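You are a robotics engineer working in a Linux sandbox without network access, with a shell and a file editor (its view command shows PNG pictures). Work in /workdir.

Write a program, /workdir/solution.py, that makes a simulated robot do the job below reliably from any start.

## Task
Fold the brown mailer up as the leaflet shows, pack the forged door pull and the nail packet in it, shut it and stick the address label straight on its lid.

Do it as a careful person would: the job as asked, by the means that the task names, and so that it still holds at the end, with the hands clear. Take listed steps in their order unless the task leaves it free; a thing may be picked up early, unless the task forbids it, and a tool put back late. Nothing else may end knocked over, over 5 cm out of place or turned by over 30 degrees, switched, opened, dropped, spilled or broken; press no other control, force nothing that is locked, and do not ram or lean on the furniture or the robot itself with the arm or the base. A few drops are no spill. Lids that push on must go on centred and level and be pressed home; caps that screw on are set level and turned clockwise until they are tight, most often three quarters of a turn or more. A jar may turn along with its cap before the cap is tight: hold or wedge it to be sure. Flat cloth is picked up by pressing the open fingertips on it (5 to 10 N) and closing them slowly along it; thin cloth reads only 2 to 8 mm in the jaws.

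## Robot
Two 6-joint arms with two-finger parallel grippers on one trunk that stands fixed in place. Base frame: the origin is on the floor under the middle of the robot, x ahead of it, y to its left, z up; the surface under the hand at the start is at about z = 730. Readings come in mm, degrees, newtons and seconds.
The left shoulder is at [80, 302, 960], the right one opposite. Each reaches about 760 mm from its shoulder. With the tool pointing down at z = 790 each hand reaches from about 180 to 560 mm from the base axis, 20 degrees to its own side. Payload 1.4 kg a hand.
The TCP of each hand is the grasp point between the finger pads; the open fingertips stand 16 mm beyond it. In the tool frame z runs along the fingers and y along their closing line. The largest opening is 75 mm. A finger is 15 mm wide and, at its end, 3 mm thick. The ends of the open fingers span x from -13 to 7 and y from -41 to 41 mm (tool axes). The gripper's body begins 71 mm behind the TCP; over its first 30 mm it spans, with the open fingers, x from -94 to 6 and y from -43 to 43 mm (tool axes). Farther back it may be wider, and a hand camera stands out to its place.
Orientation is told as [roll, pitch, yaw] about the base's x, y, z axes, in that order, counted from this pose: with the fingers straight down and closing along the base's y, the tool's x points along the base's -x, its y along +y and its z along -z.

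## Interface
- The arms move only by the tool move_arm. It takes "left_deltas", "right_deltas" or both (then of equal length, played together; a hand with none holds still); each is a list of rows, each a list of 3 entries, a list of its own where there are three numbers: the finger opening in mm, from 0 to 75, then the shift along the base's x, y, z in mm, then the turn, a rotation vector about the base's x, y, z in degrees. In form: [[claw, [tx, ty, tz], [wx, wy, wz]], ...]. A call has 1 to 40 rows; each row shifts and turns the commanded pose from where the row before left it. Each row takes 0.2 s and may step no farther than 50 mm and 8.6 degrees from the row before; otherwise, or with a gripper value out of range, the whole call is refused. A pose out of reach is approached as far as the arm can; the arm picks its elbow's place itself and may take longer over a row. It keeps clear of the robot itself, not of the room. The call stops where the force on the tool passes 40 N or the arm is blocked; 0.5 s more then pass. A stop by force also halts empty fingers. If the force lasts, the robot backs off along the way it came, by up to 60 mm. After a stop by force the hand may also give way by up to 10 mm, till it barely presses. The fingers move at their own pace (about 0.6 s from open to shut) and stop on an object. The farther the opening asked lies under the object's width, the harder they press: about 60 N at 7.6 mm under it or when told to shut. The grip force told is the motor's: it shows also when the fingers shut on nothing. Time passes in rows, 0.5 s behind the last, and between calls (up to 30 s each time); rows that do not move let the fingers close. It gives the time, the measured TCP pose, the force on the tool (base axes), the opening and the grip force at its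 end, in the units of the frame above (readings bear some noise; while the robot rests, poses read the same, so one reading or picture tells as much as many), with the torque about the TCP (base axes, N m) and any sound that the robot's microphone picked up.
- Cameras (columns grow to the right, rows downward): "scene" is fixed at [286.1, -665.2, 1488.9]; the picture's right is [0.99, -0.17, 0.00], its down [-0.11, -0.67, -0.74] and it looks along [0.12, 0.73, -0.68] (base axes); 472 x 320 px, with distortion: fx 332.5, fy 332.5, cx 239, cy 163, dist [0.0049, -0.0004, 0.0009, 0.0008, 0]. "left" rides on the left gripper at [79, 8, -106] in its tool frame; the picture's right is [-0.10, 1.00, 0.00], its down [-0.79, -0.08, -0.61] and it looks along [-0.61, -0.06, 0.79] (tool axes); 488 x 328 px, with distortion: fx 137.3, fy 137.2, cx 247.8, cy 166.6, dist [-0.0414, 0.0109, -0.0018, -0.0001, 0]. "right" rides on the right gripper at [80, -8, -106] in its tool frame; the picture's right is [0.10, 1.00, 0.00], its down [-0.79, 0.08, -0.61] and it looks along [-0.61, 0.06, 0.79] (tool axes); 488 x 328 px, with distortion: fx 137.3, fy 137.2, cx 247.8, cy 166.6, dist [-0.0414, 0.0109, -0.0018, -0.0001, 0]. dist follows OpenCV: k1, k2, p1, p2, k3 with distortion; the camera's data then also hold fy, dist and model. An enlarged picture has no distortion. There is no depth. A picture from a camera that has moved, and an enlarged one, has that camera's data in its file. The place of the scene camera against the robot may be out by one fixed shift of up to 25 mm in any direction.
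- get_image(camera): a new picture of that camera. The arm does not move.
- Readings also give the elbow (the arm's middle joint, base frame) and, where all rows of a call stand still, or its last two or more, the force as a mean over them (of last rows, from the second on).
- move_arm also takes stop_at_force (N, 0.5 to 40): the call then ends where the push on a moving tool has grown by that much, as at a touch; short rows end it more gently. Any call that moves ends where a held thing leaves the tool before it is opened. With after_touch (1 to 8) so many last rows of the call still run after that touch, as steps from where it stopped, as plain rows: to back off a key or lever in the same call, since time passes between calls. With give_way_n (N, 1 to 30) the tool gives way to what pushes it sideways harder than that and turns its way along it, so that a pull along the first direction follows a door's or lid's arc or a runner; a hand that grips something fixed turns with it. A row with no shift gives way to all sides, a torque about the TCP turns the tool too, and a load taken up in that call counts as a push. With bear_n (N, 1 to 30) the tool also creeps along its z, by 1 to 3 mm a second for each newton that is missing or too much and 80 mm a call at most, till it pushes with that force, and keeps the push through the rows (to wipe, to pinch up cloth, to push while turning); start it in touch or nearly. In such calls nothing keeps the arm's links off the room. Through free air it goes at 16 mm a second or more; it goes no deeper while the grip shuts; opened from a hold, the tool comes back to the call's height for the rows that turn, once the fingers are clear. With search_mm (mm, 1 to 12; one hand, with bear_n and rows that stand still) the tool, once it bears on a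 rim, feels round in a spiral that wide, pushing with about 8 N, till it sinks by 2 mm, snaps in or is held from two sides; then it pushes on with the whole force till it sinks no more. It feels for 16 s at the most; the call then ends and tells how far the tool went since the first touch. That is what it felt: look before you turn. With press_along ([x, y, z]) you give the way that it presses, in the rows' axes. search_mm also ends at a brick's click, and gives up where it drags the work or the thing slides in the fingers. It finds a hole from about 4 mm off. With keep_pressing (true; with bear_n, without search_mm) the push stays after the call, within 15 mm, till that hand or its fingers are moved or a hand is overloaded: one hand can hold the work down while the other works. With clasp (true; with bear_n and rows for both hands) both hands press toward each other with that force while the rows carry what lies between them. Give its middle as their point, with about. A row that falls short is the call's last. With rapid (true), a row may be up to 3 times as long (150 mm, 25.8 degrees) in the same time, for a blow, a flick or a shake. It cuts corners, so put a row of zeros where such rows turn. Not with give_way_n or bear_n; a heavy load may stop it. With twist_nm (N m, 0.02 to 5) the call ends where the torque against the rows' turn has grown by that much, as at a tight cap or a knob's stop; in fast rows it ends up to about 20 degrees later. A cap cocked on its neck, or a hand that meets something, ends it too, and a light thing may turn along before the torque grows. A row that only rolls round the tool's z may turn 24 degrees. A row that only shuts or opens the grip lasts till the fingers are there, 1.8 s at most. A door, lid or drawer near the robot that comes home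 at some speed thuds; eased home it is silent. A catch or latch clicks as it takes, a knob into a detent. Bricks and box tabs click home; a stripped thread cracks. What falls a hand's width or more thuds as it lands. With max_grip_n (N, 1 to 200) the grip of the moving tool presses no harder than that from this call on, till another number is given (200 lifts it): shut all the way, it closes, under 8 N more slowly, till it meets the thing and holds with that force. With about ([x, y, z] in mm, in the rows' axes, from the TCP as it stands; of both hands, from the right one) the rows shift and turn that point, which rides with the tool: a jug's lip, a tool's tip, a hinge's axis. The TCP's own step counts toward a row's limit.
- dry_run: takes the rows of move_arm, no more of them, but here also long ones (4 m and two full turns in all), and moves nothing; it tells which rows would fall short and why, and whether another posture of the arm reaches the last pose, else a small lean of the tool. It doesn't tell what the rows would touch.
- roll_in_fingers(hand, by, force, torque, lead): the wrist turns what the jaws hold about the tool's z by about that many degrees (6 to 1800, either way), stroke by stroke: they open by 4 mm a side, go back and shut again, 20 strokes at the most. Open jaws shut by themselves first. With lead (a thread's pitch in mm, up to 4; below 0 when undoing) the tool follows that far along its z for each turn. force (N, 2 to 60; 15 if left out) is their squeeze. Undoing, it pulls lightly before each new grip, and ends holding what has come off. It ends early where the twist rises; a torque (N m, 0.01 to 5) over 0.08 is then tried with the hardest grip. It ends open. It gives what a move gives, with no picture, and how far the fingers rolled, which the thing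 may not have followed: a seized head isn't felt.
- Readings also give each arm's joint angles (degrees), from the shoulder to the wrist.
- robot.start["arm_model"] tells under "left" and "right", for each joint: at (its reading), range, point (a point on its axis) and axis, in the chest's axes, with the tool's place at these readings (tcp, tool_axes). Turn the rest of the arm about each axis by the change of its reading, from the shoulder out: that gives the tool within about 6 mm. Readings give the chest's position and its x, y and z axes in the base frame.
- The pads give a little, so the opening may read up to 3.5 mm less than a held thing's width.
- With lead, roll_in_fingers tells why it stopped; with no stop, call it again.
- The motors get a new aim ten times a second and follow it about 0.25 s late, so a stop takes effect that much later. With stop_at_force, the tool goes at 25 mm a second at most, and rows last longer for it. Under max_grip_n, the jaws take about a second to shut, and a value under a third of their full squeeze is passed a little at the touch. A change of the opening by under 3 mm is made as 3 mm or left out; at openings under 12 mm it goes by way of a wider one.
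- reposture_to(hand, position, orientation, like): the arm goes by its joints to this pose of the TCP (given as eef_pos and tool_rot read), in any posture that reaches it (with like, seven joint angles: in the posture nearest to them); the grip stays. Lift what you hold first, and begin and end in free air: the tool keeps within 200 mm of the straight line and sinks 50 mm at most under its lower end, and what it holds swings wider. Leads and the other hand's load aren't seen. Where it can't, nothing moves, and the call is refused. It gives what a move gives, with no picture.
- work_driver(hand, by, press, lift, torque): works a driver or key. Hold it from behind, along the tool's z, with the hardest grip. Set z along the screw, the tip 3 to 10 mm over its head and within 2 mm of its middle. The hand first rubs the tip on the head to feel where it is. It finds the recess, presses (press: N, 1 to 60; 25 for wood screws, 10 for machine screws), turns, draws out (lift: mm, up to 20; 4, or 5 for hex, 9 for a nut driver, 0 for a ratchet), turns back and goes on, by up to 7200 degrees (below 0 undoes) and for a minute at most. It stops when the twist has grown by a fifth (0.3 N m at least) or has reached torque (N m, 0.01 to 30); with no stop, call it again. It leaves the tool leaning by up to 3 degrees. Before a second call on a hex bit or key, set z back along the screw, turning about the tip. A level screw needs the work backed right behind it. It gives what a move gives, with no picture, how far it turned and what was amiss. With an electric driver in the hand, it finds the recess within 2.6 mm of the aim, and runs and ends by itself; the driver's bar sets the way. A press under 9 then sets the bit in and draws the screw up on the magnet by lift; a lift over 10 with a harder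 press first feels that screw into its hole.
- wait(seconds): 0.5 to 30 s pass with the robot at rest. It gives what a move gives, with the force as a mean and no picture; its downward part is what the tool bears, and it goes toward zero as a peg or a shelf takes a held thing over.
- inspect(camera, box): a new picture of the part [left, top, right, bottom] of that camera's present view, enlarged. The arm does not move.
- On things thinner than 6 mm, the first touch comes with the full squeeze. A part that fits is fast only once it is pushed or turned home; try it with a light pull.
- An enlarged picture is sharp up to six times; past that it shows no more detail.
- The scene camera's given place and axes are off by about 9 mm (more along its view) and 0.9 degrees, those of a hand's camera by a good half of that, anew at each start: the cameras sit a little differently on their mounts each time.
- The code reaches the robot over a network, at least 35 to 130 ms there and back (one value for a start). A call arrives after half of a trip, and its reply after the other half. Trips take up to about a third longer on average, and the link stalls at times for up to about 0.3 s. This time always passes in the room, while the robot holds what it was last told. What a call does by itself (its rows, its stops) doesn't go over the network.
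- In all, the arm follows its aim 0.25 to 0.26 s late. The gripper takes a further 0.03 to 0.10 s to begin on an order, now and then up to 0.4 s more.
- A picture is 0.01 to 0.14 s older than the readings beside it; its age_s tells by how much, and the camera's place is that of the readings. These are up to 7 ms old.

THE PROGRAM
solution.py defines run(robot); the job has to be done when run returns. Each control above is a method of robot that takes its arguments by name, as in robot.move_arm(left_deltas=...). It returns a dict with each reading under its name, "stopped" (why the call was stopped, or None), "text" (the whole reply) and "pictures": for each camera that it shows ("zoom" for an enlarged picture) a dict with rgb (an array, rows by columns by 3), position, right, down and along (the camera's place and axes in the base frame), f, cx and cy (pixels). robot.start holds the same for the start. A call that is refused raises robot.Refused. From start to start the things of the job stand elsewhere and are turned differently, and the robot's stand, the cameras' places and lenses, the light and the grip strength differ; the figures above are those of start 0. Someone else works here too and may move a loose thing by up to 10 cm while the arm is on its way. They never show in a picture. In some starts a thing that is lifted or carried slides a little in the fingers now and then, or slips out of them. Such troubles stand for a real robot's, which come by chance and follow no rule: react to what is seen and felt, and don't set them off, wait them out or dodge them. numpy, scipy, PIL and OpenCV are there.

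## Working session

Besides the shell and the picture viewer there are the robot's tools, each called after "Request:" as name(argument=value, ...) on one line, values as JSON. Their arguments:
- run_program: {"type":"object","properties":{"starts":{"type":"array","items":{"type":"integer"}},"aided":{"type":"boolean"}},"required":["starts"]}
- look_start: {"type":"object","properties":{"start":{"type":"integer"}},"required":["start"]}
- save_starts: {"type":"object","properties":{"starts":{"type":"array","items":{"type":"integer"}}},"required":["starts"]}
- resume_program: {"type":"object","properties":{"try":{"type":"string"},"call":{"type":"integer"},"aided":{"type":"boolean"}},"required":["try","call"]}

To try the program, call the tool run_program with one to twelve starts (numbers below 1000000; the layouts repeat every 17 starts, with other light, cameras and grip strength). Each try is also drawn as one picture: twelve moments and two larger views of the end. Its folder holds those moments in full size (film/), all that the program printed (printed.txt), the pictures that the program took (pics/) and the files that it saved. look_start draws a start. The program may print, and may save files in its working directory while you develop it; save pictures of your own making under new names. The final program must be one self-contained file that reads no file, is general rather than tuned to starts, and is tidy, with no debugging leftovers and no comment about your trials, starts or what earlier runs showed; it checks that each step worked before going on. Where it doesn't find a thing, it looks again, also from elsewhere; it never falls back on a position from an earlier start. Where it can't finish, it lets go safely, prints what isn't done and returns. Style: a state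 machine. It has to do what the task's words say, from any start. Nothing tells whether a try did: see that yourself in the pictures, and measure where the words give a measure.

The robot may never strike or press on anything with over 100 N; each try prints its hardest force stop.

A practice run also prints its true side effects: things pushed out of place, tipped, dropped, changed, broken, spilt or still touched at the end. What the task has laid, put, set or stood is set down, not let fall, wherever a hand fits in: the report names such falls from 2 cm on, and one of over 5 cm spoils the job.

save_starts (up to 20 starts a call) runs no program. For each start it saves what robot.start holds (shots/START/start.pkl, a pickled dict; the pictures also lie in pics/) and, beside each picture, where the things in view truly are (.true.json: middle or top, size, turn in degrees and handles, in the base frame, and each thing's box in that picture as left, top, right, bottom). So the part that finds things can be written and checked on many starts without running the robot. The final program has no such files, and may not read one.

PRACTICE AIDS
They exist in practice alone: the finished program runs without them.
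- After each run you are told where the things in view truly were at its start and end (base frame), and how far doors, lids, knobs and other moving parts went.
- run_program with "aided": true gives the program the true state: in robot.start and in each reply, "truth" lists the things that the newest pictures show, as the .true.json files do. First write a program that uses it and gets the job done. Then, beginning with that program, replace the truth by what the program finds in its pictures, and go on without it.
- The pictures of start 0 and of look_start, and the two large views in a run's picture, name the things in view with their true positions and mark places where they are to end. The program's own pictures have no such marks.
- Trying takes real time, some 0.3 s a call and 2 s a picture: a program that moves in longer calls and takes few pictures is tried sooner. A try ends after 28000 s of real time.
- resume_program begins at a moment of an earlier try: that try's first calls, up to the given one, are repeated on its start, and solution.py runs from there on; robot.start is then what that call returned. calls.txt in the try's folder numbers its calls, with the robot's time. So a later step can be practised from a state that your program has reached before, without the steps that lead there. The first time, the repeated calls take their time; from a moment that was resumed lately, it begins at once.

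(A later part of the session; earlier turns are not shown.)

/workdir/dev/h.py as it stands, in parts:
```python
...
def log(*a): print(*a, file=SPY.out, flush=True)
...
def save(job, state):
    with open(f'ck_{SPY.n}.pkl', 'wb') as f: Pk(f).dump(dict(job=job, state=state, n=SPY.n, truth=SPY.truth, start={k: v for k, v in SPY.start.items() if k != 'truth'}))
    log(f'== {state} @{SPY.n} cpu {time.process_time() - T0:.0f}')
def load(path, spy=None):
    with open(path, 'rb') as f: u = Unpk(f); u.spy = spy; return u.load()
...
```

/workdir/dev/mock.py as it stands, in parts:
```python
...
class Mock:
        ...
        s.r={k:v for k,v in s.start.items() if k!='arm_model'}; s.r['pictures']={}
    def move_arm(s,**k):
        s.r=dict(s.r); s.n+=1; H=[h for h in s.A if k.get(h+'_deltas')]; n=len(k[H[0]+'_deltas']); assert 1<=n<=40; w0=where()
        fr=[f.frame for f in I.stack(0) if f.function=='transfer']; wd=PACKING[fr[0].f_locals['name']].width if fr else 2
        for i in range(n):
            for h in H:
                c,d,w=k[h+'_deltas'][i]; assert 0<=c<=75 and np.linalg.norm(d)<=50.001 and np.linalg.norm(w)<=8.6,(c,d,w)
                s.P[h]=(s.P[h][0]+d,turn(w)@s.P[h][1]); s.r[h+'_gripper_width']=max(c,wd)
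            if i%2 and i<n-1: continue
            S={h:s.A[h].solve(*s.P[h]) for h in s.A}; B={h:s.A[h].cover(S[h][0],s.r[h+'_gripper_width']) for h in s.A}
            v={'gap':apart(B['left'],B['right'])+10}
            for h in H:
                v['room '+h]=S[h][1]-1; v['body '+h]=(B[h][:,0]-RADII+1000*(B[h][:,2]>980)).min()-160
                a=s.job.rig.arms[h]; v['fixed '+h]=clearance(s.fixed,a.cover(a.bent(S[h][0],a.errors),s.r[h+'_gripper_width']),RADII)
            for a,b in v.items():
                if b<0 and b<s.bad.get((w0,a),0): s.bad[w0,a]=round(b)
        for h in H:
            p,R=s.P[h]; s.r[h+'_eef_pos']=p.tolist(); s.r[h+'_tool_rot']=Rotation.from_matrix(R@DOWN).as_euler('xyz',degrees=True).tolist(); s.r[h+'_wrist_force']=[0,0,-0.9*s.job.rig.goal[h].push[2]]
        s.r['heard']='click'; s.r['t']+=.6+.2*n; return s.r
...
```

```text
truly, parts that move: brown mailer left front ear turns from 90 (shut) to 0 (open) degrees: -0 at the start, -67.5 to 150.8 on the way, 89.5 at the end; brown mailer lid turns from 90 (shut) to 0 (open) degrees: -0 at the start, -25.4 to 91.5 on the way, 91.5 at the end; brown mailer tuck flap turns from 90 (shut) to 0 (open) degrees: -0 at the start, -2.5 to 116.8 on the way, 88 at the end; brown mailer left outer wall turns from 90 (shut) to 0 (open) degrees: -0 at the start, -0 to 90.5 on the way, 89.5 at the end; brown mailer left wall top turns from 90 (shut) to 0 (open) degrees: 0 at the start, 0 to 99 on the way, 81.4 at the end; brown mailer right lid wing turns from 90 (shut) to 0 (open) degrees: 0 at the start, -0.1 to 164.6 on the way, 95.8 at the end; brown mailer left inner wall turns from 90 (shut) to 0 (open) degrees: 0 at the start, 0 to 105.3 on the way, 97.7 at the end; brown mailer back wall turns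 from 90 (shut) to 0 (open) degrees: -0 at the start, -0.2 to 151.3 on the way, 91 at the end
pack: the pull is not in the jaws
done @796 cpu 298 wall 2547

start 26: the program ran to its end; ended at 1327 s after 777 calls; force stops 0; side effects: none; picture: runs/088_start26/film.png
truly, at the start (base frame, mm): brown mailer middle [415.0, 78.0, 731.0], turned -111.0 degrees; forged door pull middle [519.0, 365.0, 744.0], turned 118.0 degrees; brown mailer inside top [419.0, 77.0, 733.0], turned -111.0 degrees; nail packet middle [407.0, 354.0, 739.0], turned 157.0 degrees; address label middle [586.0, -218.0, 805.0], turned -87.0 degrees; brown mailer right front ear middle [303.0, 5.0, 731.0], turned to -0.0 degrees (shut 90.0, open 0.0); brown mailer left front ear middle [381.0, 207.0, 731.0], turned to -0.0 degrees (shut 90.0, open 0.0); brown mailer right wall top middle [363.0, -55.0, 731.0], turned to 0.0 degrees (shut 90.0, open 0.0); brown mailer right outer wall middle [374.0, -28.0, 731.0], turned to -0.0 degrees (shut 90.0, open 0.0); brown mailer right inner wall middle [353.0, -82.0, 731.0], turned to 0.0 degrees (shut 90.0, open 0.0); brown mailer front wall middle [341.0, 107.0, 731.0], turned to 0.0 degrees (shut 90.0, open 0.0); brown mailer left outer wall middle [456.0, 184.0, 731.0], turned to -0.0 degrees (shut 90.0, open 0.0); brown mailer left wall top middle [466.0, 211.0, 731.0], turned to 0.0 degrees (shut 90.0, open 0.0); brown mailer left inner wall middle [477.0, 238.0, 731.0], turned to 0.0 degrees (shut 90.0, open 0.0); brown mailer right back ear middle [449.0, -51.0, 731.0], turned to 0.0 degrees (shut 90.0, open 0.0); brown mailer left back ear middle [527.0, 151.0, 731.0], turned to 0.0 degrees (shut 90.0, open 0.0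)
truly, at the end (base frame, mm): brown mailer middle [410.0, 36.0, 731.0], turned -90.0 degrees; brown mailer inside top [414.0, 36.0, 733.0], turned -90.0 degrees; address label middle [405.0, 38.0, 782.0], turned -87.0 degrees; brown mailer lid middle [411.0, 36.0, 780.0], turned to 91.5 degrees (shut 90.0, open 0.0); brown mailer front wall middle [356.0, 36.0, 757.0], turned to 89.4 degrees (shut 90.0, open 0.0); brown mailer tuck flap middle [359.0, 36.0, 756.0], turned to 88.0 degrees (shut 90.0, open 0.0); brown mailer right wall top middle [411.0, -49.0, 783.0], turned to 81.2 degrees (shut 90.0, open 0.0); brown mailer left wall top middle [409.0, 122.0, 783.0], turned to 80.9 degrees (shut 90.0, open 0.0); brown mailer right lid wing middle [411.0, -38.0, 762.0], turned to 96.6 degrees (shut 90.0, open 0.0); brown mailer left lid wing middle [410.0, 112.0, 762.0], turned to 95.1 degrees (shut 90.0, open 0.0); brown mailer right inner wall middle [411.0, -45.0, 759.0], turned to 97.9 degrees (shut 90.0, open 0.0); brown mailer left inner wall middle [409.0, 118.0, 759.0], turned to 98.2 degrees (shut 90.0, open 0.0); brown mailer left front ear middle [378.0, 121.0, 756.0], turned to 89.5 degrees (shut 90.0, open 0.0); brown mailer back wall middle [463.0, 37.0, 757.0], turned to 91.0 degrees (shut 90.0, open 0.0); brown mailer right outer wall middle [411.0, -52.0, 757.0], turned to 89.5 degrees (shut 90.0, open 0.0); brown mailer left outer wall middle [409.0, 125.0, 757.0], turned to 89.5 degrees (shut 90.0, open 0.0)
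truly, parts that move: brown mailer right front ear turns from 90 (shut) to 0 (open) degrees: -0 at the start, -69.8 to 150.6 on the way, 89.5 at the end; brown mailer left front ear turns from 90 (shut) to 0 (open) degrees: -0 at the start, -69.8 to 147.2 on the way, 89.5 at the end; brown mailer right wall top turns from 90 (shut) to 0 (open) degrees: 0 at the start, 0 to 98.7 on the way, 81.2 at the end; brown mailer right outer wall turns from 90 (shut) to 0 (open) degrees: -0 at the start, -0.4 to 90.5 on the way, 89.5 at the end; brown mailer right inner wall turns from 90 (shut) to 0 (open) degrees: 0 at the start, 0 to 108.9 on the way, 97.9 at the end; brown mailer front wall turns from 90 (shut) to 0 (open) degrees: 0 at the start, 0 to 158.1 on the way, 89.4 at the end; brown mailer left outer wall turns from 90 (shut) to 0 (open) degrees: -0 at the start, -0 to 90.5 on the way, 89.5 at the end; brown mailer left wall top turns from 90 (shut) to 0 (open) degrees: 0 at the start, -0.4 to 98.9 on the way, 80.9 at the end
done @777 cpu 164 wall 2165
```

```bash
cd /workdir; for s in 8 13 14 17 19 23 29 32 20 22 24 26; do echo "--- $s"; awk '/^== shut/{f=1} /^== take_label/{f=0} f' runs/088_start$s/trace.txt | grep -E "^#|^==|bend|TROUBLE" | sed -E 's/ (fe|be|o|t|i|w)[+-]-?[0-9]+//g; s/ cpu.*//' | cut -c1-130 | head -${N:-17}; done; sed -n '/^def on_tuck/,/^def shut_poses/p' src/i_poses.py
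```

```text
--- 8
== shut @688
#691 watch (435,116,-91) fr90 ba90 li-7 tu65 ERR [-1.3 -1.2  0.6] 0.75 
#694 watch (435,116,-91) fr90 ba90 li-7 tu65 ERR [-1.2 -1.2  0.5] 0.75 
#710 watch (385,137,-108) fr90 ba89 li-7 tu65 ERR [ 1.1 -0.1  0.1] 0.82 
#719 shut (386,137,-108) fr89 ba92 li48 tu72 ERR [-1.1 -1.6  0. ] 0.76 
#730 shut (391,136,-108) fr90 ba92 li57 tu104 ERR [-0.2 -0.4  0.4] 0.61 
#734 shut (391,136,-108) fr90 ba92 li58 tu113 ERR [-0.9 -1.7  0.4] 0.65 
bend 110.0
#746 watch (386,139,-108) fr89 ba92 li91 tu88 ERR [ 0.9 -0.3  0.6] 0.77 
--- 13
== shut @688
#691 watch (421,146,-92) fr89 ba90 tu54 ERR [-2.1  0.6  0.5] 0.75 
#694 watch (421,146,-92) fr89 ba90 tu54 ERR [-2.   0.6  0.5] 0.75 
#710 watch (412,28,-90) fr90 ba90 tu54 ERR [-0.7  0.3  1.1] 0.81 
#720 shut (412,28,-90) fr90 ba92 li51 tu69 ERR [-0.   1.5  0.8] 0.64 
#731 shut (413,28,-90) fr90 ba92 li67 tu94 ERR [-0.   1.6  0.3] 0.61 
#735 shut (413,28,-90) fr91 ba92 li68 tu94 ERR [-0.5  2.4  0.6] 0.52 
#739 shut (413,28,-90) fr91 ba92 li67 tu95 ERR [-0.3  2.2  0.5] 0.54 
bend 123.0
#750 watch (420,29,-89) fr91 ba92 li52 tu56 ERR [0.2 1.5 0.1] 0.68 
TROUBLE shut Trouble('the lid does not stay shut')
== shut @752
#759 watch (420,29,-89) fr91 ba91 li52 tu56 ERR [0.  1.2 0.1] 0.72 
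#766 shut (424,30,-90) fr91 ba91 li57 tu58 ERR [-0.3  0.8  0. ] 0.69 
#777 shut (423,29,-90) fr91 ba91 li69 tu93 ERR [0.8 2.2 0.4] 0.60 
#781 shut (424,30,-90) fr91 ba91 li70 tu92 ERR [0.3 1.5 0.3] 0.59 tuck:-6 
bend 114.0
--- 14
== shut @780
#783 watch (432,126,-96) fr89 ba89 li-3 tu60 ERR [-1.7 -1.5 -0.1] 0.86 
#786 watch (432,126,-96) fr89 ba89 li-3 tu60 ERR [-1.7 -1.5 -0.1] 0.85 
#801 watch (382,155,-111) fr90 ba89 li-3 tu60 ERR [-0.8 -0.6  0.5] 0.75 
#810 shut (395,149,-113) fr90 ba89 li55 tu64 ERR [-3.  -2.3  0. ] 0.74 
#822 shut (396,149,-113) fr90 ba92 li58 tu101 ERR [-1.8 -0.6 -0.1] 0.60 
#826 shut (396,149,-113) fr90 ba92 li60 tu109 ERR [-2.3 -1.1 -0.2] 0.57 
bend 114.0
#838 watch (393,151,-113) fr89 ba92 li91 tu88 ERR [-1.4 -1.3 -0.2] 0.69 
--- 17
== shut @727
#730 watch (435,114,-94) fr89 ba90 li-3 tu57 ERR [-0.  -1.   0.3] 0.77 
#733 watch (435,114,-94) fr89 ba90 li-3 tu57 ERR [-0.1 -1.   0.4] 0.77 
#749 watch (415,28,-91) fr90 ba90 li-3 tu57 ERR [ 0.7 -0.7  0.6] 0.83 
#758 shut (415,29,-91) fr90 ba92 li47 tu75 ERR [0.2 0.3 0.6] 0.61 
#768 shut (415,29,-91) fr90 ba92 li54 tu109 ERR [ 2.4 -1.1  0. ] 0.67 tuck:14 
bend 105
TROUBLE shut Trouble('stopped in row 21 (right hand): the force on the tool passed its limit at 41 N (the readings are from after 
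== shut @774
#780 watch (415,29,-91) fr90 ba92 li70 tu103 ERR [ 1.2 -0.2  0.5] 0.65 
TROUBLE shut Trouble('right hand out of reach, approached as far as the arm can')
== shut @788
#795 watch (463,33,-90) fr89 ba92 li40 tu66 ERR [-8.2  2.9  8.1] 0.25 lid:44 tuck:49 BAD
#798 watch (463,33,-90) fr89 ba90 li40 tu66 ERR [ 1.6  0.1 -0. ] 0.76 
#805 shut (464,33,-90) fr89 ba90 li50 tu72 ERR [ 0.8  0.1 -0.1] 0.70 
TROUBLE shut Trouble('a pose is out of reach')
== shut @808
--- 19
== shut @777
#780 watch (437,113,-93) fr90 ba90 li-4 tu58 ERR [-0.8 -1.7  0.1] 0.78 
#783 watch (437,113,-93) fr90 ba90 li-4 tu58 ERR [-0.7 -1.7  0.1] 0.78 
#799 watch (415,30,-90) fr90 ba90 li-3 tu58 ERR [-1.4 -2.2  0.1] 0.82 
#809 shut (431,34,-91) fr90 ba91 li54 tu68 ERR [-2.7 -1.7 -0.1] 0.80 
#819 shut (431,34,-91) fr90 ba92 li52 tu108 ERR [-1.  -1.8  0. ] 0.65 
#823 shut (431,34,-91) fr90 ba92 li52 tu114 ERR [-0.8 -2.1 -0.1] 0.66 
bend 110.85285734580754
#835 watch (425,33,-91) fr89 ba92 li91 tu88 ERR [-0.9 -0.6  0.7] 0.80 
--- 23
== shut @724
#727 watch (416,116,-88) fr89 ba90 li-3 tu56 ERR [ 1.3 -0.9 -0.6] 0.80 
#730 watch (416,116,-88) fr89 ba90 li-3 tu56 ERR [ 1.3 -0.9 -0.6] 0.80 
#746 watch (413,28,-89) fr90 ba90 li-3 tu56 ERR [ 1.5 -0.8 -0.6] 0.82 
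#755 shut (413,28,-89) fr90 ba92 li47 tu75 ERR [ 1.2 -0.3 -0.8] 0.65 
#766 shut (414,28,-89) fr90 ba92 li58 tu110 ERR [ 1.6 -0.2 -0.6] 0.57 tuck:-9 
#770 shut (414,28,-89) fr90 ba92 li56 tu121 ERR [ 2.  -0.7 -0.7] 0.70 
bend 114.0
#783 watch (384,26,-91) fr90 ba92 li27 tu69 ERR [ 1.5  0.1 -0.2] 0.66 tuck:20 BAD
TROUBLE shut Trouble('the lid does not stay shut')
== shut @786
#793 watch (384,26,-91) fr90 ba92 li27 tu69 ERR [ 1.1 -0.4 -0.1] 0.75 
#802 shut (384,26,-91) fr90 ba90 li49 tu74 ERR [0.3 1.  0. ] 0.80 
#813 shut (384,26,-91) fr90 ba91 li53 tu110 ERR [ 1.8 -0.4 -0.3] 0.69 
bend 105
#825 watch (355,21,-92) fr90 ba91 li37 tu73 ERR [ 1.  -0.4  0. ] 0.73 tuck:16 
TROUBLE shut Trouble('the lid does not stay shut')
--- 29
== shut @688
#691 watch (438,116,-92) fr90 ba90 li-6 tu63 ERR [-1.9 -1.6  0.5] 0.75 
#694 watch (438,116,-92) fr90 ba90 li-6 tu63 ERR [-1.9 -1.8  0.6] 0.74 
#710 watch (417,30,-90) fr90 ba90 li-6 tu63 ERR [-0.3 -1.5  0.8] 0.80 
#719 shut (435,34,-89) fr90 ba90 li54 tu69 ERR [-2.1 -0.9  1.2] 0.65 
#729 shut (446,22,-74) fr90 ba92 li78 tu66 ERR [-21.   -4.8  -0.4] 0.39 tuck:30 BAD
#733 shut (446,22,-74) fr90 ba91 li56 tu98 ERR [-0.2 -0.3  0.5] 0.70 
#737 shut (446,22,-74) fr90 ba91 li54 tu129 ERR [ 0.7 -0.8  0.3] 0.69 tuck:-10 
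bend 123.0
#748 watch (446,22,-74) fr89 ba91 li91 tu88 ERR [-1.  -0.5  0.2] 0.75 
--- 32
== shut @723
#726 watch (430,119,-92) fr89 ba90 li-9 tu65 ERR [-0.8 -0.3  0.3] 0.77 
#729 watch (430,119,-92) fr89 ba90 li-9 tu65 ERR [-0.7 -0.4  0.3] 0.76 
#745 watch (415,29,-90) fr90 ba90 li-9 tu65 ERR [-0.6  0.2  0.2] 0.78 
#754 shut (415,29,-90) fr90 ba92 li46 tu79 ERR [0.1 2.3 0.2] 0.73 
#765 shut (418,30,-90) fr90 ba92 li57 tu108 ERR [ 0.4  0.1 -0.3] 0.62 
#769 shut (418,30,-90) fr90 ba92 li55 tu118 ERR [ 0.5  0.  -0.3] 0.66 
bend 110.6953515662649
#781 watch (395,25,-89) fr90 ba90 li28 tu75 ERR [-0.1  0.8 -0.3] 0.68 tuck:14 
TROUBLE shut Trouble('the lid does not stay shut')
== shut @784
#791 watch (395,25,-89) fr90 ba90 li28 tu75 ERR [-0.4  0.8 -0.1] 0.78 
#800 shut (395,25,-89) fr90 ba90 li49 tu75 ERR [-0.1  2.8  0. ] 0.77 
#811 shut (396,26,-89) fr90 ba91 li50 tu114 ERR [-0.   0.4 -0.2] 0.67 
bend 105
#823 watch (368,18,-89) fr90 ba91 li36 tu76 ERR [-1.1 -0.5  0.4] 0.73 tuck:13 
TROUBLE shut Trouble('the lid does not stay shut')
--- 20
== shut @692
#695 watch (428,131,-93) fr89 ba90 li-6 tu64 ERR [-2.3 -2.   1.2] 0.67 
#698 watch (428,131,-93) fr89 ba90 li-6 tu64 ERR [-2.4 -1.9  1.2] 0.68 
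#714 watch (412,29,-90) fr89 ba90 li-6 tu64 ERR [ 0.  -0.5  0.5] 0.71 
#724 shut (412,29,-90) fr89 ba92 li45 tu80 ERR [-1.6  1.2  1.2] 0.68 
#736 shut (412,29,-90) fr89 ba92 li57 tu110 ERR [0.5 0.  0.1] 0.54 
bend 105
#747 watch (408,25,-89) fr89 ba92 li66 tu101 ERR [-0.1 -0.1  0.6] 0.61 lid:28 BAD
--- 22
== shut @725
#728 watch (421,115,-91) fr90 ba90 li-3 tu58 ERR [-1.2 -2.5  0.1] 0.73 
#731 watch (421,115,-91) fr90 ba90 li-3 tu58 ERR [-1.2 -2.5  0.2] 0.74 
#747 watch (411,32,-90) fr89 ba90 tu58 ERR [-1.8 -1.5  0.3] 0.79 
#756 shut (411,32,-90) fr89 ba92 li47 tu74 ERR [-3.7 -0.9 -0.4] 0.62 
#767 shut (411,32,-90) fr90 ba92 li56 tu104 ERR [ 1.3 -1.2 -0.3] 0.53 
#771 shut (411,32,-90) fr90 ba92 li55 tu118 ERR [ 1.1 -1.1 -0.3] 0.60 
bend 114.0
#783 watch (410,29,-90) fr90 ba92 li47 tu73 ERR [-1.2  0.8 -0.1] 0.69 
TROUBLE shut Trouble('the lid does not stay shut')
== shut @786
#793 watch (410,29,-90) fr90 ba92 li47 tu73 ERR [-1.1 -1.2 -0.3] 0.72 tuck:-9 
#800 shut (410,29,-90) fr90 ba91 li50 tu73 ERR [-2.5 -0.6 -0.6] 0.68 
#810 shut (409,30,-89) fr90 ba91 li56 tu109 ERR [-0.5 -2.  -0.7] 0.59 
#814 shut (409,30,-89) fr90 ba91 li57 tu115 ERR [-0.4 -1.8 -1.1] 0.55 
bend 112.32813472004257
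TROUBLE shut Trouble('stopped in row 23 (right hand): the force on the tool passed its limit at 40 N (the readings are from after 
--- 24
== shut @686
#689 watch (441,117,-93) fr90 ba90 li-4 tu58 ERR [-1.1 -1.6  0.1] 0.79 
#692 watch (441,117,-93) fr90 ba90 li-4 tu58 ERR [-1.2 -1.7  0.1] 0.79 
#708 watch (415,29,-90) fr90 ba90 li-3 tu58 ERR [-0.1 -1.4  0.6] 0.86 
#717 shut (415,29,-90) fr90 ba92 li46 tu76 ERR [-1.   1.9  0.8] 0.70 
#727 shut (415,29,-90) fr90 ba92 li60 tu106 ERR [ 1.5 -0.1  0.3] 0.68 
#731 shut (415,29,-90) fr90 ba92 li61 tu117 ERR [ 1.2 -0.6  0.4] 0.65 
bend 112.0873281099272
#743 watch (415,29,-90) fr90 ba92 li85 tu94 ERR [-0.8 -0.7  0.8] 0.73 
--- 26
== shut @662
#665 watch (414,114,-88) fr90 ba90 li-3 tu56 ERR [-1.5 -1.2  0.8] 0.76 
#668 watch (414,114,-88) fr90 ba90 li-3 tu56 ERR [-1.5 -1.3  0.8] 0.76 
#682 watch (410,32,-89) fr90 ba90 tu56 ERR [0.3 0.2 0.5] 0.72 
#691 shut (410,32,-89) fr90 ba92 li46 tu79 ERR [-1.9  2.2  0.7] 0.67 
#702 shut (410,32,-89) fr90 ba92 li52 tu111 ERR [-0.3  0.9 -0.1] 0.67 tuck:-11 
#706 shut (410,32,-89) fr90 ba91 li51 tu118 ERR [ 0.1  0.7 -0.2] 0.68 
bend 114.0
#718 watch (405,28,-88) fr89 ba91 li66 tu102 ERR [-1.1  1.7  0.7] 0.56 lid:23 tuck:-12 BAD
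def on_tuck(P, lid, tuck, off=0, lean=35):
    """Open jaws over the fold between lid and tuck flap: one finger on the flap's face, the other on the lid."""
    angles, claw = {'back': 90, 'lid': lid, 'tuck': tuck}, 38
    near = folded('tuck', (0, 239.5, -CARD / 2 - off), angles)
    far = folded('lid', grid([0], np.arange(150, 210), [-5]), angles)
    rise = (far[abs(norm(far - near) - claw).argmin()] - near)[2]
    tilt = max(10, np.degrees(np.arcsin(np.clip(rise / claw, 0, 1)))) if lid > 56 else 10
    return P.goal(near, lean=(lean, -tilt), claw=claw, finger=(0, -1))


def on_lid(P, lid, push=0):
    return P.goal(folded('lid', (0, 172, -5), {'back': 90, 'lid': lid}), lean=(30, -18), claw=50, finger=(0, 1),
                  push=(0, 0, -push))


def backstop(P, y, z):
    """Shut fingers on the table behind the back wall."""
    return P.goal((10, y, z), lean=(-35, 10), cam=180)


# The farthest poses of each stage, in pairs that are taken together: of the hand that works, and of the other.

def label_pinch(L, pinch, out, z, claw=0):
    """Fingers above and below the corner of the label that overhangs its feeder."""
    R = L.axes @ Rz(pinch.turn) @ Rx(-90 - pinch.slope) @ Rz(180) * [1, L.mirror, 1]
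    return Goal(L.world((32 + out * sin(pinch.turn), -12 - out * cos(pinch.turn), z)), R, claw, vec(1, 0, 16), ZERO)


def label_lay(P, pinch, height, claw=0, back=0, out=0):
    """The held label over the shut lid, its free end lowest."""
    R = P.axes @ Ry(-25) @ Rx(-10 * cos(pinch.turn)) @ Rz(pinch.turn) @ Rx(-90) @ Rz(180) * [1, P.mirror, 1]
    return Goal(P.world((28 + back, -11, LID + height)) - out * R[:, 2], R, claw, vec(1, 0, 16), ZERO)


def hanging(points, height):
    """Points in the box's frame, raised onto the label as it hangs from fingers at this height over the lid."""
    return points * [1, 1, 0] + np.multiply.outer(LID + height - (28 - points[..., 0]) * tan(32), UP)


def dab(P, x, height, push=0):
    return P.goal((x, 1, LID + height), lean=(-30, 0), cam=180, claw=24, push=(0, 0, -push))


def wall_poses(P):
    hold = poke(P, 5, 2, -20)
    return [(lid_root(P, 2), lid_edge(P, 0, 10)), (lid_root(P, 2), lid_edge(P, 54)),
            (hold, tuck_edge(P, 262, 7, 38, 50)), (hold, lid_raised(P, 90, 20)),
            (hold, tuck_edge(P, 238, 6, 45, 50)), (hold, poke(P, 200, 50, 52)), (hold, poke(P, 100, 14, 55)),
            (hold, tuck_edge(P, 150, 200, 25, 50)),
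            (at_front(P, -128, 38), poke(P, 170, 80, 10)), *[(at_front(P, y, 8), poke(P, 170, 3, 10)) for y in (-118, -97, -76)],
            *[(on_wall(P, -1, *step, BESIDE), poke(P, 22, 2, 40, x=BESIDE)) for step in ((30, 25, 55), (43, 160, 22))],
            (poke(P, -58, 0, -32), on_wall(P, 1, 43, 160, 22))]


def side_poses(P):
    work = [on_ear(P, wall, 90, angle) for wall in ('front', 'back') for angle in (-60, 45, 145)]
    work += [on_side(P, 215, 45, 45, 0, -12), on_side(P, 205, 12, 50, 0, -12), on_side(P, 172, 10, 55, 0, -12),
             on_side(P, 92, 85, 50), on_side(P, 60, 18, 0, 50), astride_side(P, 25, 40), astride_side(P, 68, 40),
             on_side_top(P, 55)]
    return [(goal, clamp(P, 80 if k == 0 else 14)) for k, goal in enumerate(work)]


def wing_poses(P):
    work = [*[wing_grip(P, lid, 0, 44, 50) for lid in (-14, 4)], *[wing_grip(P, -4, wing, 0) for wing in (0, 60, 118)],
            wing_grip(P, -4, 68, 24, 36), wing_clip(P, 0, 44, 28, 2), wing_clip(P, 0, 135, 40, 9)]
    return [(goal, clamp(P, 28)) for goal in work]


def tuck_poses(P):
    work = [tuck_grip(P, 0, 0, 44, aside=90), tuck_grip(P, 0, 0, 0), tuck_grip(P, -29, 114, 0),
            tuck_grip(P, -14, 66, 24, 60)]
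    return [(goal, clamp(P, 28)) for goal in work]


def shut_poses(P):
```

```bash
cd /workdir && cat tr pv; for p in "23 755 781" "32 769 779" "22 771 781" "17 768 773" "26 706 716" "20 736 745"; do set -- $p; echo "--- $1"; awk -v a=$2 -v b=$3 '$1+0>=a && $1+0<=b' runs/088_start$1/trace.txt | sed -E 's/move_arm //' | cut -c1-120; done
```

```text
#!/bin/bash
# ./tr RUN from to : compact trace
awk -v a=$2 -v b=$3 '{n=$1; sub(/^#/,"",n); if (n+0>0) c=n+0; if (c>=a && c<=b) print}' runs/$1/trace.txt | sed 's/move_arm //; s/step:[0-9]*\///; s/ [0-9]*s / /; s/\[ */[/g; s/  */ /g; s/ $//' | tr '\n' ';'; echo
#!/usr/bin/env python3
"""./pv RUN cols scale calls... : montage of logged pictures (a call number, or a-b)"""
import sys,pickle,numpy as np,cv2
from PIL import Image
L=pickle.load(open(f'/workdir/runs/{sys.argv[1]}/log.pkl','rb')); cols,sc=int(sys.argv[2]),float(sys.argv[3]); ims=[]
for a in sys.argv[4:]:
    lo,hi=int(a.split('-')[0]),int(a.split('-')[-1])
    for l in L:
        if lo<=l['n']<=hi:
            im=cv2.resize(l['pic']['rgb'],(int(488*sc),int(328*sc)),interpolation=cv2.INTER_AREA if sc<1 else cv2.INTER_CUBIC); cv2.putText(im,f"{l['n']} {l['cam']}",(3,14),0,.45,(255,255,0),1); ims.append(im)
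while len(ims)%cols: ims.append(ims[0]*0)
Image.fromarray(np.vstack([np.hstack(ims[k:k+cols]) for k in range(0,len(ims),cols)])).save('/workdir/v/m.png')
--- 23
757 1390s step:740/shut:623 lF[-8  4  0] g0.0 rF[ 0 -1  4] g38.2  
758 1392s step:740/shut:624 lF[10 -3 -2] g0.0 rF[ 0 -1  3] g38.2  
759 1394s step:740/shut:624 lF[ 1  0 11] g0.0 rF[-1 -2  4] g38.2  
760 1395s step:740/shut:624 lF[-5  4 15] g0.0 rF[0 0 4] g38.2  
761 1396s step:740/shut:625 lF[-5  4 14] g0.0 rF[-4 -2  5] g38.2  
762 1398s step:740/shut:625 lF[-4  4 14] g0.0 rF[1 3 0] g38.2  
763 1399s step:740/shut:625 lF[-4  4 14] g0.0 rF[-5 -1 -2] g38.2  
767 1408s step:740/shut:631 lF[-3  3 15] g0.0 rF[-8 -4  3] g38.2  
771 1413s step:740/shut:634 lF[-2  3 14] g0.0 rF[-3 -2  5] g38.2  
772 1418s step:740/shut:635 lF[-2  2 15] g0.0 rF[ 0 -4 16] g50.4  
773 1420s step:740/shut:636 lF[-10   4   1] g0.0 rF[ 1 -5 16] g50.4  
774 1429s wait step:740/shut:637 lF[-7  2  1] g0.0 rF[ 2 -3 16] g50.4  
775 1430s step:740/shut:638 lF[-1  0  0] g0.0 rF[0 0 0] g49.0  stopped in row 3 (right hand): the held thing left the to
776 1432s step:740/shut:638 lF[0 0 0] g0.0 rF[-1 -1 -2] g49.0  
778 1434s watch:68/face:77 lF[0 0 0] g0.0 rF[-2 -1 -3] g74.8  
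780 1437s watch:68/face:77 lF[ 7 -3  0] g74.5 rF[-1 -1 -3] g74.8  
--- 32
770 1516s step:740/shut:634 lF[ 2  2 15] g0.0 rF[-3  0  4] g37.7  
771 1520s step:740/shut:635 lF[ 2  3 14] g0.0 rF[ 2 -1 16] g51.6  
772 1522s step:740/shut:636 lF[-10   3   1] g0.0 rF[ 2 -2 16] g51.6  
773 1531s wait step:740/shut:637 lF[-6  1  1] g0.0 rF[ 2 -1 14] g51.6  
774 1533s step:740/shut:638 lF[-2 -1  0] g0.0 rF[1 0 0] g50.2  stopped in row 5 (right hand): the held thing left the to
775 1534s step:740/shut:638 lF[-1  0  0] g0.0 rF[ 6  5 -1] g50.2  
776 1536s watch:68/face:77 lF[-1  0 -1] g0.0 rF[ 0  1 -3] g75.1  
778 1539s watch:68/face:77 lF[ 9 -3  0] g74.8 rF[ 1  1 -3] g75.1  
--- 22
772 1408s step:740/shut:634 lF[ 2  1 15] g0.0 rF[-2  0  5] g38.2  
773 1413s step:740/shut:635 lF[ 2  2 15] g0.0 rF[ 0 -1 11] g51.6  
774 1415s step:740/shut:636 lF[-11   3   1] g0.0 rF[ 0  0 10] g51.6  
775 1423s wait step:740/shut:637 lF[-6  2  1] g0.0 rF[-1 -1 11] g51.6  
776 1425s step:740/shut:638 lF[-7  2  1] g0.0 rF[ 2  4 -3] g50.4  
778 1427s watch:68/face:77 lF[-5  2  1] g0.0 rF[ 1  0 -2] g74.4  
780 1431s watch:68/face:77 lF[ 8 -2  0] g75.0 rF[ 1  0 -2] g74.4  
--- 17
769 1429s step:740/shut:634 lF[ 2  1 14] g0.0 rF[-2 -1  5] g37.9  
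770 1434s step:740/shut:635 lF[-1  1  3] g0.0 rF[-2 -2  6] g50.2  stopped in row 21 (right hand): the force on the tool 
771 1435s step:745/let_go:89 lF[10 -4 -3] g0.0 rF[-2 -2  6] g50.2  
772 1436s step:745/let_go:93 lF[ 3 -2 -3] g0.0 rF[-1 -1  6] g50.2  
773 1437s step:745/let_go:89 lF[ 3 -1 -2] g0.0 rF[0 2 3] g68.4  
--- 26
707 1198s step:740/shut:634 lF[ 0  3 16] g0.0 rF[-2  0  5] g38.2  
708 1203s step:740/shut:635 lF[-4  3 16] g0.0 rF[ 1  0 12] g50.4  
709 1205s step:740/shut:636 lF[-10   4   0] g0.0 rF[ 0 -2 13] g50.4  
710 1213s wait step:740/shut:637 lF[-5  1  1] g0.0 rF[ 0 -2 13] g50.4  
711 1215s step:740/shut:638 lF[-5  1  0] g0.0 rF[ 0  1 -4] g50.0  
713 1216s watch:68/face:77 lF[-4  2  0] g0.0 rF[ 0 -1 -4] g74.9  
715 1220s watch:68/face:77 lF[ 7 -2  1] g74.9 rF[ 0 -1 -4] g74.9  
--- 20
737 1444s step:740/shut:634 lF[ 3  2 16] g0.0 rF[-3 -1  4] g38.0  
738 1450s step:740/shut:635 lF[ 2  1 16] g0.0 rF[ 1 -3 18] g51.0  
739 1451s step:740/shut:636 lF[-10   3   1] g0.0 rF[ 0 -2 17] g51.0  
740 1460s wait step:740/shut:637 lF[-7  2  1] g0.0 rF[ 0 -2 15] g51.0  
741 1461s step:740/shut:638 lF[-7  2  1] g0.0 rF[ 0  2 -4] g51.2  
742 1463s watch:68/face:77 lF[-7  1  0] g0.0 rF[ 1  0 -4] g75.0  
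744 1466s watch:68/face:77 lF[ 7 -2  1] g74.5 rF[ 1  1 -3] g75.0  
```

```bash
cd /workdir && ./pv 088_start23 3 0.9 768-770 781-783 && cp v/m.png v/a.png && ./pv 088_start20 3 0.9 734-736 745-747 && python3 -c "
from PIL import Image
a,b=Image.open('v/a.png'),Image.open('v/m.png'); c=Image.new('RGB',(a.width,a.height*2)); c.paste(a,(0,0)); c.paste(b,(0,a.height)); c.save('v/m.png')"
```

```text
(no output)
```

View /workdir/v/m.png

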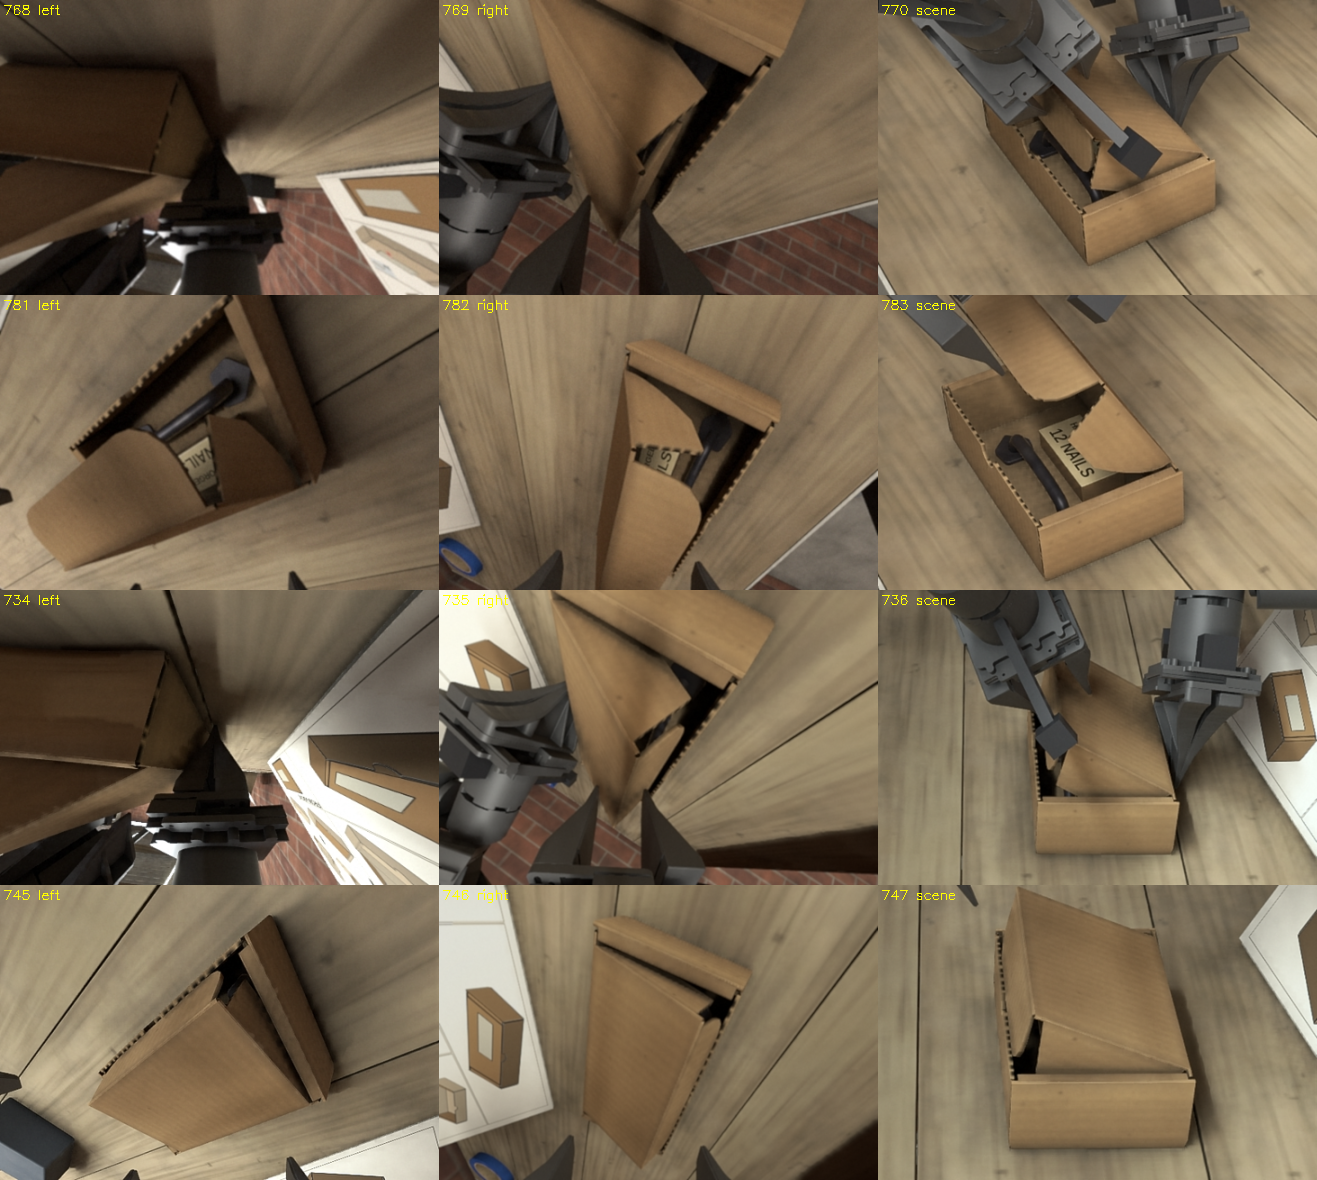

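```bash
cd /workdir && for d in runs/07[4-9]* runs/08[0-2]* runs/08[4-7]*; do echo "$d $(stat -c %w $d | cut -c12-19) $(stat -c %y $d/trace.txt | cut -c12-19) $(grep -h -o 'resumes.*' $d/printed.txt) $(tail -1 $d/printed.txt)"; done | cut -c1-130 | awk 'NR%1==0' | tail -32; sed -n '/^class Place/,/^def /p' src/a_math.py
```

```text
runs/074_start0 09:08:32 09:15:17  front_wall @163 cpu 50 wall 405
runs/074_start11 09:08:14 09:12:07  curl_lid @84 cpu 34 wall 232
runs/074_start13 09:08:15 09:13:09  curl_lid @107 cpu 34 wall 293
runs/074_start14 09:08:13 09:13:35  front_wall @131 cpu 42 wall 320
runs/074_start6 09:08:13 09:14:39  curl_lid @152 cpu 49 wall 384
runs/074_start9 09:08:32 09:13:19  front_wall @108 cpu 36 wall 286
runs/075_start0 09:27:47 09:34:45  curl_lid @168 cpu 54 wall 417
runs/075_start11 09:27:47 09:40:16  ears @329 cpu 57 wall 747
runs/075_start13 09:27:47 09:37:47  ears @264 cpu 46 wall 598
runs/075_start6 09:27:47 09:38:39  ears @278 cpu 59 wall 651
runs/076_start13 09:43:23 10:07:33  pack @660 cpu 61 wall 986
runs/077_start0 10:23:13 10:52:54  done @704 cpu 154 wall 1779
runs/077_start5 10:23:13 10:47:03  pack @574 cpu 97 wall 1429
runs/077_start8 10:23:13 10:52:28  done @720 cpu 115 wall 1754
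runs/078_start0 11:06:21 11:27:49  stick_label @742 cpu 14 wall 56
runs/079_start0 11:30:26 11:32:11  done @757 cpu 15 wall 103
runs/080_start5 11:35:25 11:57:12  pack @705 cpu 48 wall 338
runs/081_start10 12:07:59 12:24:51  ears @507 cpu 109 wall 1011
runs/081_start12 12:07:39 12:28:34  pack @521 cpu 133 wall 1253
runs/081_start14 12:07:39 12:12:47  front_wall @139 cpu 37 wall 306
runs/081_start3 12:07:39 12:39:30  done @775 cpu 236 wall 1910
runs/081_start5 12:07:39 12:38:02  done @796 cpu 170 wall 1821
runs/081_start7 12:07:57 12:37:56  done @738 cpu 229 wall 1797
runs/082_start10 12:42:38 12:52:58  ears @346 cpu 14 wall 255
runs/084_start0 14:12:02 14:39:25 resumes ('083_start0', 669) take_label @723 cpu 21 wall 145
runs/085_start0 14:40:40 14:43:23 resumes ('083_start0', 669) shut @725 cpu 24 wall 162
runs/086_start0 14:45:11 14:47:59 resumes ('083_start0', 669) shut @732 cpu 28 wall 166
runs/087_start0 15:03:16 15:07:50 resumes ('083_start0', 669) take_label @771 cpu 40 wall 273
class Place:
    """A frame on the table. With mirror = -1 its x axis is reversed, so one plan serves both sides."""

    def __init__(self, xy, yaw, mirror=1):
        self.xy, self.yaw, self.mirror = vec(*xy[:2]), wrap(yaw), mirror
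        self.origin = vec(*self.xy, TABLE)
        self.axes = Rz(yaw) * [mirror, 1, 1]

    def world(self, points):
        return np.asarray(points, float) @ self.axes.T + self.origin

    def local(self, points):
        return (np.asarray(points, float) - self.origin) @ self.axes

    def goal(self, at, lean=(0, 0), cam=0, claw=0, finger=(0, 0), push=ZERO):
        """Fingertips at `at`, the wrist leaning toward +x and +y by `lean` degrees, the camera side toward
        the azimuth `cam`. With `finger`, the tip of the finger on that side is placed, not the middle."""
        R = self.axes @ Rx(-lean[1]) @ Ry(lean[0]) @ Rz(cam - 180) @ DOWN * [1, self.mirror, 1]
        which = np.sign(np.round(R[:, 1] @ self.axes @ vec(*finger, 0), 6))
        return Goal(self.world(at), R, claw, vec(1, which * claw / 2, 16), self.axes @ vec(*push))

    def swung(self, goal, point, axis, degrees):
        """A goal turned about a line that is given in this frame."""
        R, pivot = about(self.axes @ vec(*axis), degrees * self.mirror), self.world(point)
        return goal._replace(p=pivot + R @ (goal.p - pivot), R=R @ goal.R, push=R @ goal.push)
```

```bash
cd /workdir && for s in 8 14 19 23 32 22 24 26 29 20; do echo "--- $s"; awk '/^== take_label/{f=1} f' runs/088_start$s/trace.txt | grep -E "^#[0-9]+ (grip|off|down|out)|^pinch|^seen|TROUBLE|guard" | sed -E 's/\[ +/[/g; s/  +/ /g; s/Pinch\(hand=//; s/ box .*//;' | cut -c1-100 | head -11 | tr '\n' ';'; echo; done; ./tr 088_start29 750 785 | cut -c1-2500
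```

```text
--- 8
pinch 'left', turn=65, slope=12) [7.7];#760 grip [451.0, -119.0, 809.0] -123.0;#763 off [449.0, -111.0, 863.0] -123.0;seen held label [1.8 5.7 0. ] 1.0 0.81;seen held label [0.6 1.9 0. ] -1.0 0.79;#774 down [391.0, 139.0, 788.0] -108.0;#783 out [392.0, 141.0, 783.0] -108.0;seen stuck label [-8.8 -1.4 0. ] -1.0 0.88;
--- 14
pinch 'left', turn=75, slope=17) [7.5];#851 grip [395.0, -119.0, 805.0] -87.0;#854 off [394.0, -111.0, 864.0] -87.0;seen held label [-0.8 -1.8 0. ] 0.0 0.72;seen held label [0.8 1.8 0. ] 1.0 0.73;#865 down [401.0, 144.0, 818.0] -113.0;#874 out [401.0, 144.0, 818.0] -113.0;seen stuck label [1.2 2.8 0. ] 1.0 0.88;
--- 19
pinch 'left', turn=75, slope=12) [7.7];#849 grip [425.0, -362.0, 808.0] -61.0;#852 off [418.0, -354.0, 865.0] -61.0;seen held label [2. -1. 0.] -1.0 0.89;seen held label [0. 0. 0.] -1.0 0.87;#863 down [430.0, 32.0, 790.0] -89.0;#873 out [431.0, 35.0, 782.0] -91.0;seen stuck label [4. 4. 0.] -1.0 0.9;
--- 23
pinch 'right', turn=75, slope=12) [7.7];#883 grip [514.0, -289.0, 808.0] -121.0;#886 off [506.0, -296.0, 865.0] -121.0;seen held label [-0.2 4. 0. ] 0.0 0.77;seen held label [0. -1. 0.] 0.0 0.77;#897 down [345.0, 18.0, 789.0] -94.0;#906 out [346.0, 16.0, 782.0] -93.0;seen stuck label [2. 0.1 0. ] -1.0 0.84;
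--- 32
pinch 'left', turn=65, slope=12) [7.7];#877 grip [373.0, -343.0, 809.0] -118.0;#880 off [372.0, -335.0, 862.0] -118.0;seen held label [-0. 2. 0.] -2.0 0.78;seen held label [0. -1. 0.] 0.0 0.79;#891 down [363.0, 16.0, 793.0] -86.0;#900 out [363.0, 19.0, 782.0] -87.0;seen stuck label [1. 3. 0.] 2.0 0.86;
--- 22
pinch 'left', turn=65, slope=12) [7.7];#868 grip [506.0, -197.0, 808.0] -92.0;#871 off [500.0, -191.0, 865.0] -93.0;seen held label [-2.1 4. 0. ] -2.0 0.86;seen held label [-1. -1. 0.] 0.0 0.88;seen held label [-1.1 3. 0. ] 0.0 0.87;seen held label [0. -1. 0.] 0.0 0.88;#888 down [420.0, 32.0, 789.0] -88.0;#897 out [420.0, 34.0, 782.0] -88.0;seen stuck label [2. 2. 0.] 1.0 0.87;
--- 24
pinch 'left', turn=75, slope=12) [7.7];#757 grip [334.0, -327.0, 808.0] -95.0;#760 off [331.0, -317.0, 862.0] -96.0;seen held label [2. 1. 0.] -3.0 0.81;seen held label [-0. 2. 0.] -1.0 0.81;#771 down [421.0, 25.0, 793.0] -88.0;#781 out [422.0, 29.0, 782.0] -89.0;seen stuck label [-0. 3. 0.] 1.0 0.89;
--- 26
pinch 'left', turn=65, slope=12) [7.7];#732 grip [586.0, -218.0, 804.0] -87.0;#735 off [582.0, -214.0, 867.0] -90.0;seen held label [-7.7 -7.4 0. ] -9.0 0.64;seen held label [1.1 -2.9 0. ] 5.0 0.77;seen held label [1.4 12.1 0. ] 2.0 0.69;seen held label [-0.8 -5. 0. ] -1.0 0.72;#753 down [404.0, 34.0, 794.0] -87.0;#762 out [405.0, 38.0, 783.0] -87.0;seen stuck label [7. -0.7 0. ] 0.0 0.85;
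--- 29
pinch 'right', turn=55, slope=32) [3.1];#762 grip [281.0, -355.0, 732.0] -73.0;#765 off [281.0, -355.0, 730.0] -73.0;seen held label [-11.6 -70.5 0. ] 9.0 0.19;TROUBLE stick_label Trouble('right hand out of reach, approached as far as the arm can');TROUBLE stick_label NoWay('the left arm is in the way');TROUBLE stick_label NoWay('the left arm is in the way');TROUBLE stick_label NoWay('the left arm is in the way');guard right 0;guard right 20;guard right 45;
--- 20
pinch 'left', turn=95, slope=22) [-10.];#761 grip [320.0, -402.0, 805.0] -67.0;#764 off [320.0, -402.0, 805.0] -67.0;seen held label [75.2 -9.3 0. ] 24.0 0.23;#775 down [320.0, -402.0, 805.0] -67.0;#784 out [320.0, -402.0, 805.0] -67.0;seen stuck label [-1.3 -75. 0. ] 0.0 0.15;
750 take_label:650/retire:189 lF[4 3 1] g74.9 rF[1 2 -2] g74.9;751 views_of:207/face:77 lF[3 3 1] g74.9 rF[4 0 0] g74.9;753 views_of:207/face:77 lF[3 2 0] g74.9 rF[-4 1 -1] g74.9;label [300. -328.] -72.0;755 take_label:657 lF[1 2 -1] g74.9 rF[0 0 2] g26.3;756 take_label:658 lF[3 2 0] g74.9 rF[-1 1 3] g26.3;757 take_label:658 lF[1 2 0] g74.9 rF[-1 1 0] g26.3;758 take_label:658 lF[1 2 0] g74.9 rF[1 -5 -3] g26.3;759 take_label:658 lF[2 1 1] g74.9 rF[1 -5 -4] g26.3;#760 in [302.0, -328.0, 805.0] -72.0 box [297.7 -235.2 75. ] 2 tilt 0 [75. 76.];761 take_label:660 lF[2 2 0] g74.9 rF[-3 3 3] g0.0;#762 grip [281.0, -355.0, 732.0] -73.0 box [317.9 -262.8 2. ] 1 tilt 177 [0. 5.];763 take_label:662 lF[2 1 0] g74.9 rF[0 0 -3] g0.0;764 take_label:663 lF[2 1 -1] g74.9 rF[1 -1 -3] g0.0;#765 off [281.0, -355.0, 730.0] -73.0 box [317.9 -262.8 0. ] 1 tilt 180 [0. 1.];== stick_label @765 cpu 323;766 stick_label:691 lF[2 2 0] g74.9 rF[-1 0 3] g0.0;767 stick_label:692 lF[2 1 0] g74.9 rF[0 -2 4] g0.0;769 stick_label:693/face:77 lF[0 2 2] g74.9 rF[-1 -1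 3] g0.0;seen held label [-11.6 -70.5 0. ] 9.0 0.19;#771 seen [281.0, -355.0, 730.0] -73.0 box [317.9 -262.8 0. ] 1 tilt 180 [0. 1.];773 face:79/retire:189 lF[-1 2 0] g74.9 rF[2 -1 -2] g74.9;774 views_of:207/face:80 lF[1 -4 3] g74.9 rF[1 -2 -2] g74.9;776 stick_label:706 lF[1 0 1] g74.9 rF[4 -4 2] g0.0;777 stick_label:706 lF[0 0 0] g74.9 rF[-1 0 2] g0.0;778 stick_label:706 lF[0 0 1] g74.9 rF[-5 0 0] g0.0;779 stick_label:706 lF[0 0 0] g74.9 rF[-1 -1 2] g0.0;TROUBLE stick_label Trouble('right hand out of reach, approached as far as the arm can');780 let_go:89 lF[-4 7 -1] g74.9 rF[-1 -1 2] g0.0;781 let_go:95 lF[4 -8 1] g74.9 rF[-1 -1 2] g0.0;== stick_label @781 cpu 329;TROUBLE stick_label NoWay('the left arm is in the way');782 let_go:89 lF[-6 9 -3] g74.9 rF[0 -1 2] g0.0;783 let_go:95 lF[5 -8 1] g74.9 rF[-1 -1 2] g0.0;== stick_label @783 cpu 329;TROUBLE stick_label NoWay('the left arm is in the way');784 let_go:89 lF[-4 6 -2] g74.9 rF[0 0 2] g0.0;== stick_label @784 cpu 329;TROUBLE stick_label NoWay('the left arm is in the way');785 let_go:89 lF[-5 9 -3] g74.9 rF[0 -1 2] g0.0;== stick_label @785 cpu 329;guard right 0;guard right 20;guard right 45;TROUBLE stick_label NoWay('the left arm is in the way');
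```

```bash
cd /workdir && grep -E "^#[0-9]+ (in|grip|off|seen)" runs/088_start20/trace.txt runs/088_start29/trace.txt | cut -c1-150 | head -12; grep "^label" runs/088_start{20,29}/trace.txt; python3 - <<'EOF'
import pickle
for s in (20,29):
    L=pickle.load(open(f'/workdir/runs/088_start{s}/log.pkl','rb')); print(s,[(l['n'],l['cam'][0]) for l in L if l['tag'] in('take_label','stick_label')])
EOF
```

```text
runs/088_start20/trace.txt:#759 in [320.0, -398.0, 805.0] -69.0 box [ 423.3 -101.4   75. ] 20 tilt 0 [75. 76.]
runs/088_start20/trace.txt:#761 grip [320.0, -402.0, 805.0] -67.0 box [ 427.3 -101.5   75. ] 22 tilt 0 [75. 76.]
runs/088_start20/trace.txt:#764 off [320.0, -402.0, 805.0] -67.0 box [ 427.3 -101.5   75. ] 22 tilt 0 [75. 76.]
runs/088_start20/trace.txt:#770 seen [320.0, -402.0, 805.0] -67.0 box [ 427.3 -101.5   75. ] 22 tilt 0 [75. 76.]
runs/088_start20/trace.txt:#799 seen [320.0, -402.0, 805.0] -67.0 box [ 427.3 -101.5   75. ] 22 tilt 0 [75. 76.]
runs/088_start29/trace.txt:#760 in [302.0, -328.0, 805.0] -72.0 box [ 297.7 -235.2   75. ] 2 tilt 0 [75. 76.]
runs/088_start29/trace.txt:#762 grip [281.0, -355.0, 732.0] -73.0 box [ 317.9 -262.8    2. ] 1 tilt 177 [0. 5.]
runs/088_start29/trace.txt:#765 off [281.0, -355.0, 730.0] -73.0 box [ 317.9 -262.8    0. ] 1 tilt 180 [0. 1.]
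runs/088_start29/trace.txt:#771 seen [281.0, -355.0, 730.0] -73.0 box [ 317.9 -262.8    0. ] 1 tilt 180 [0. 1.]
runs/088_start20/trace.txt:label [ 313. -390.] -65.5
runs/088_start29/trace.txt:label [ 300. -328.] -72.0
20 [(751, 'l'), (753, 'l'), (759, 's'), (761, 's'), (764, 's'), (769, 'r'), (770, 's'), (773, 'r'), (775, 's'), (784, 's')]
29 [(752, 'r'), (754, 'r'), (760, 's'), (762, 's'), (765, 's'), (770, 'l'), (771, 's'), (775, 'l')]
```

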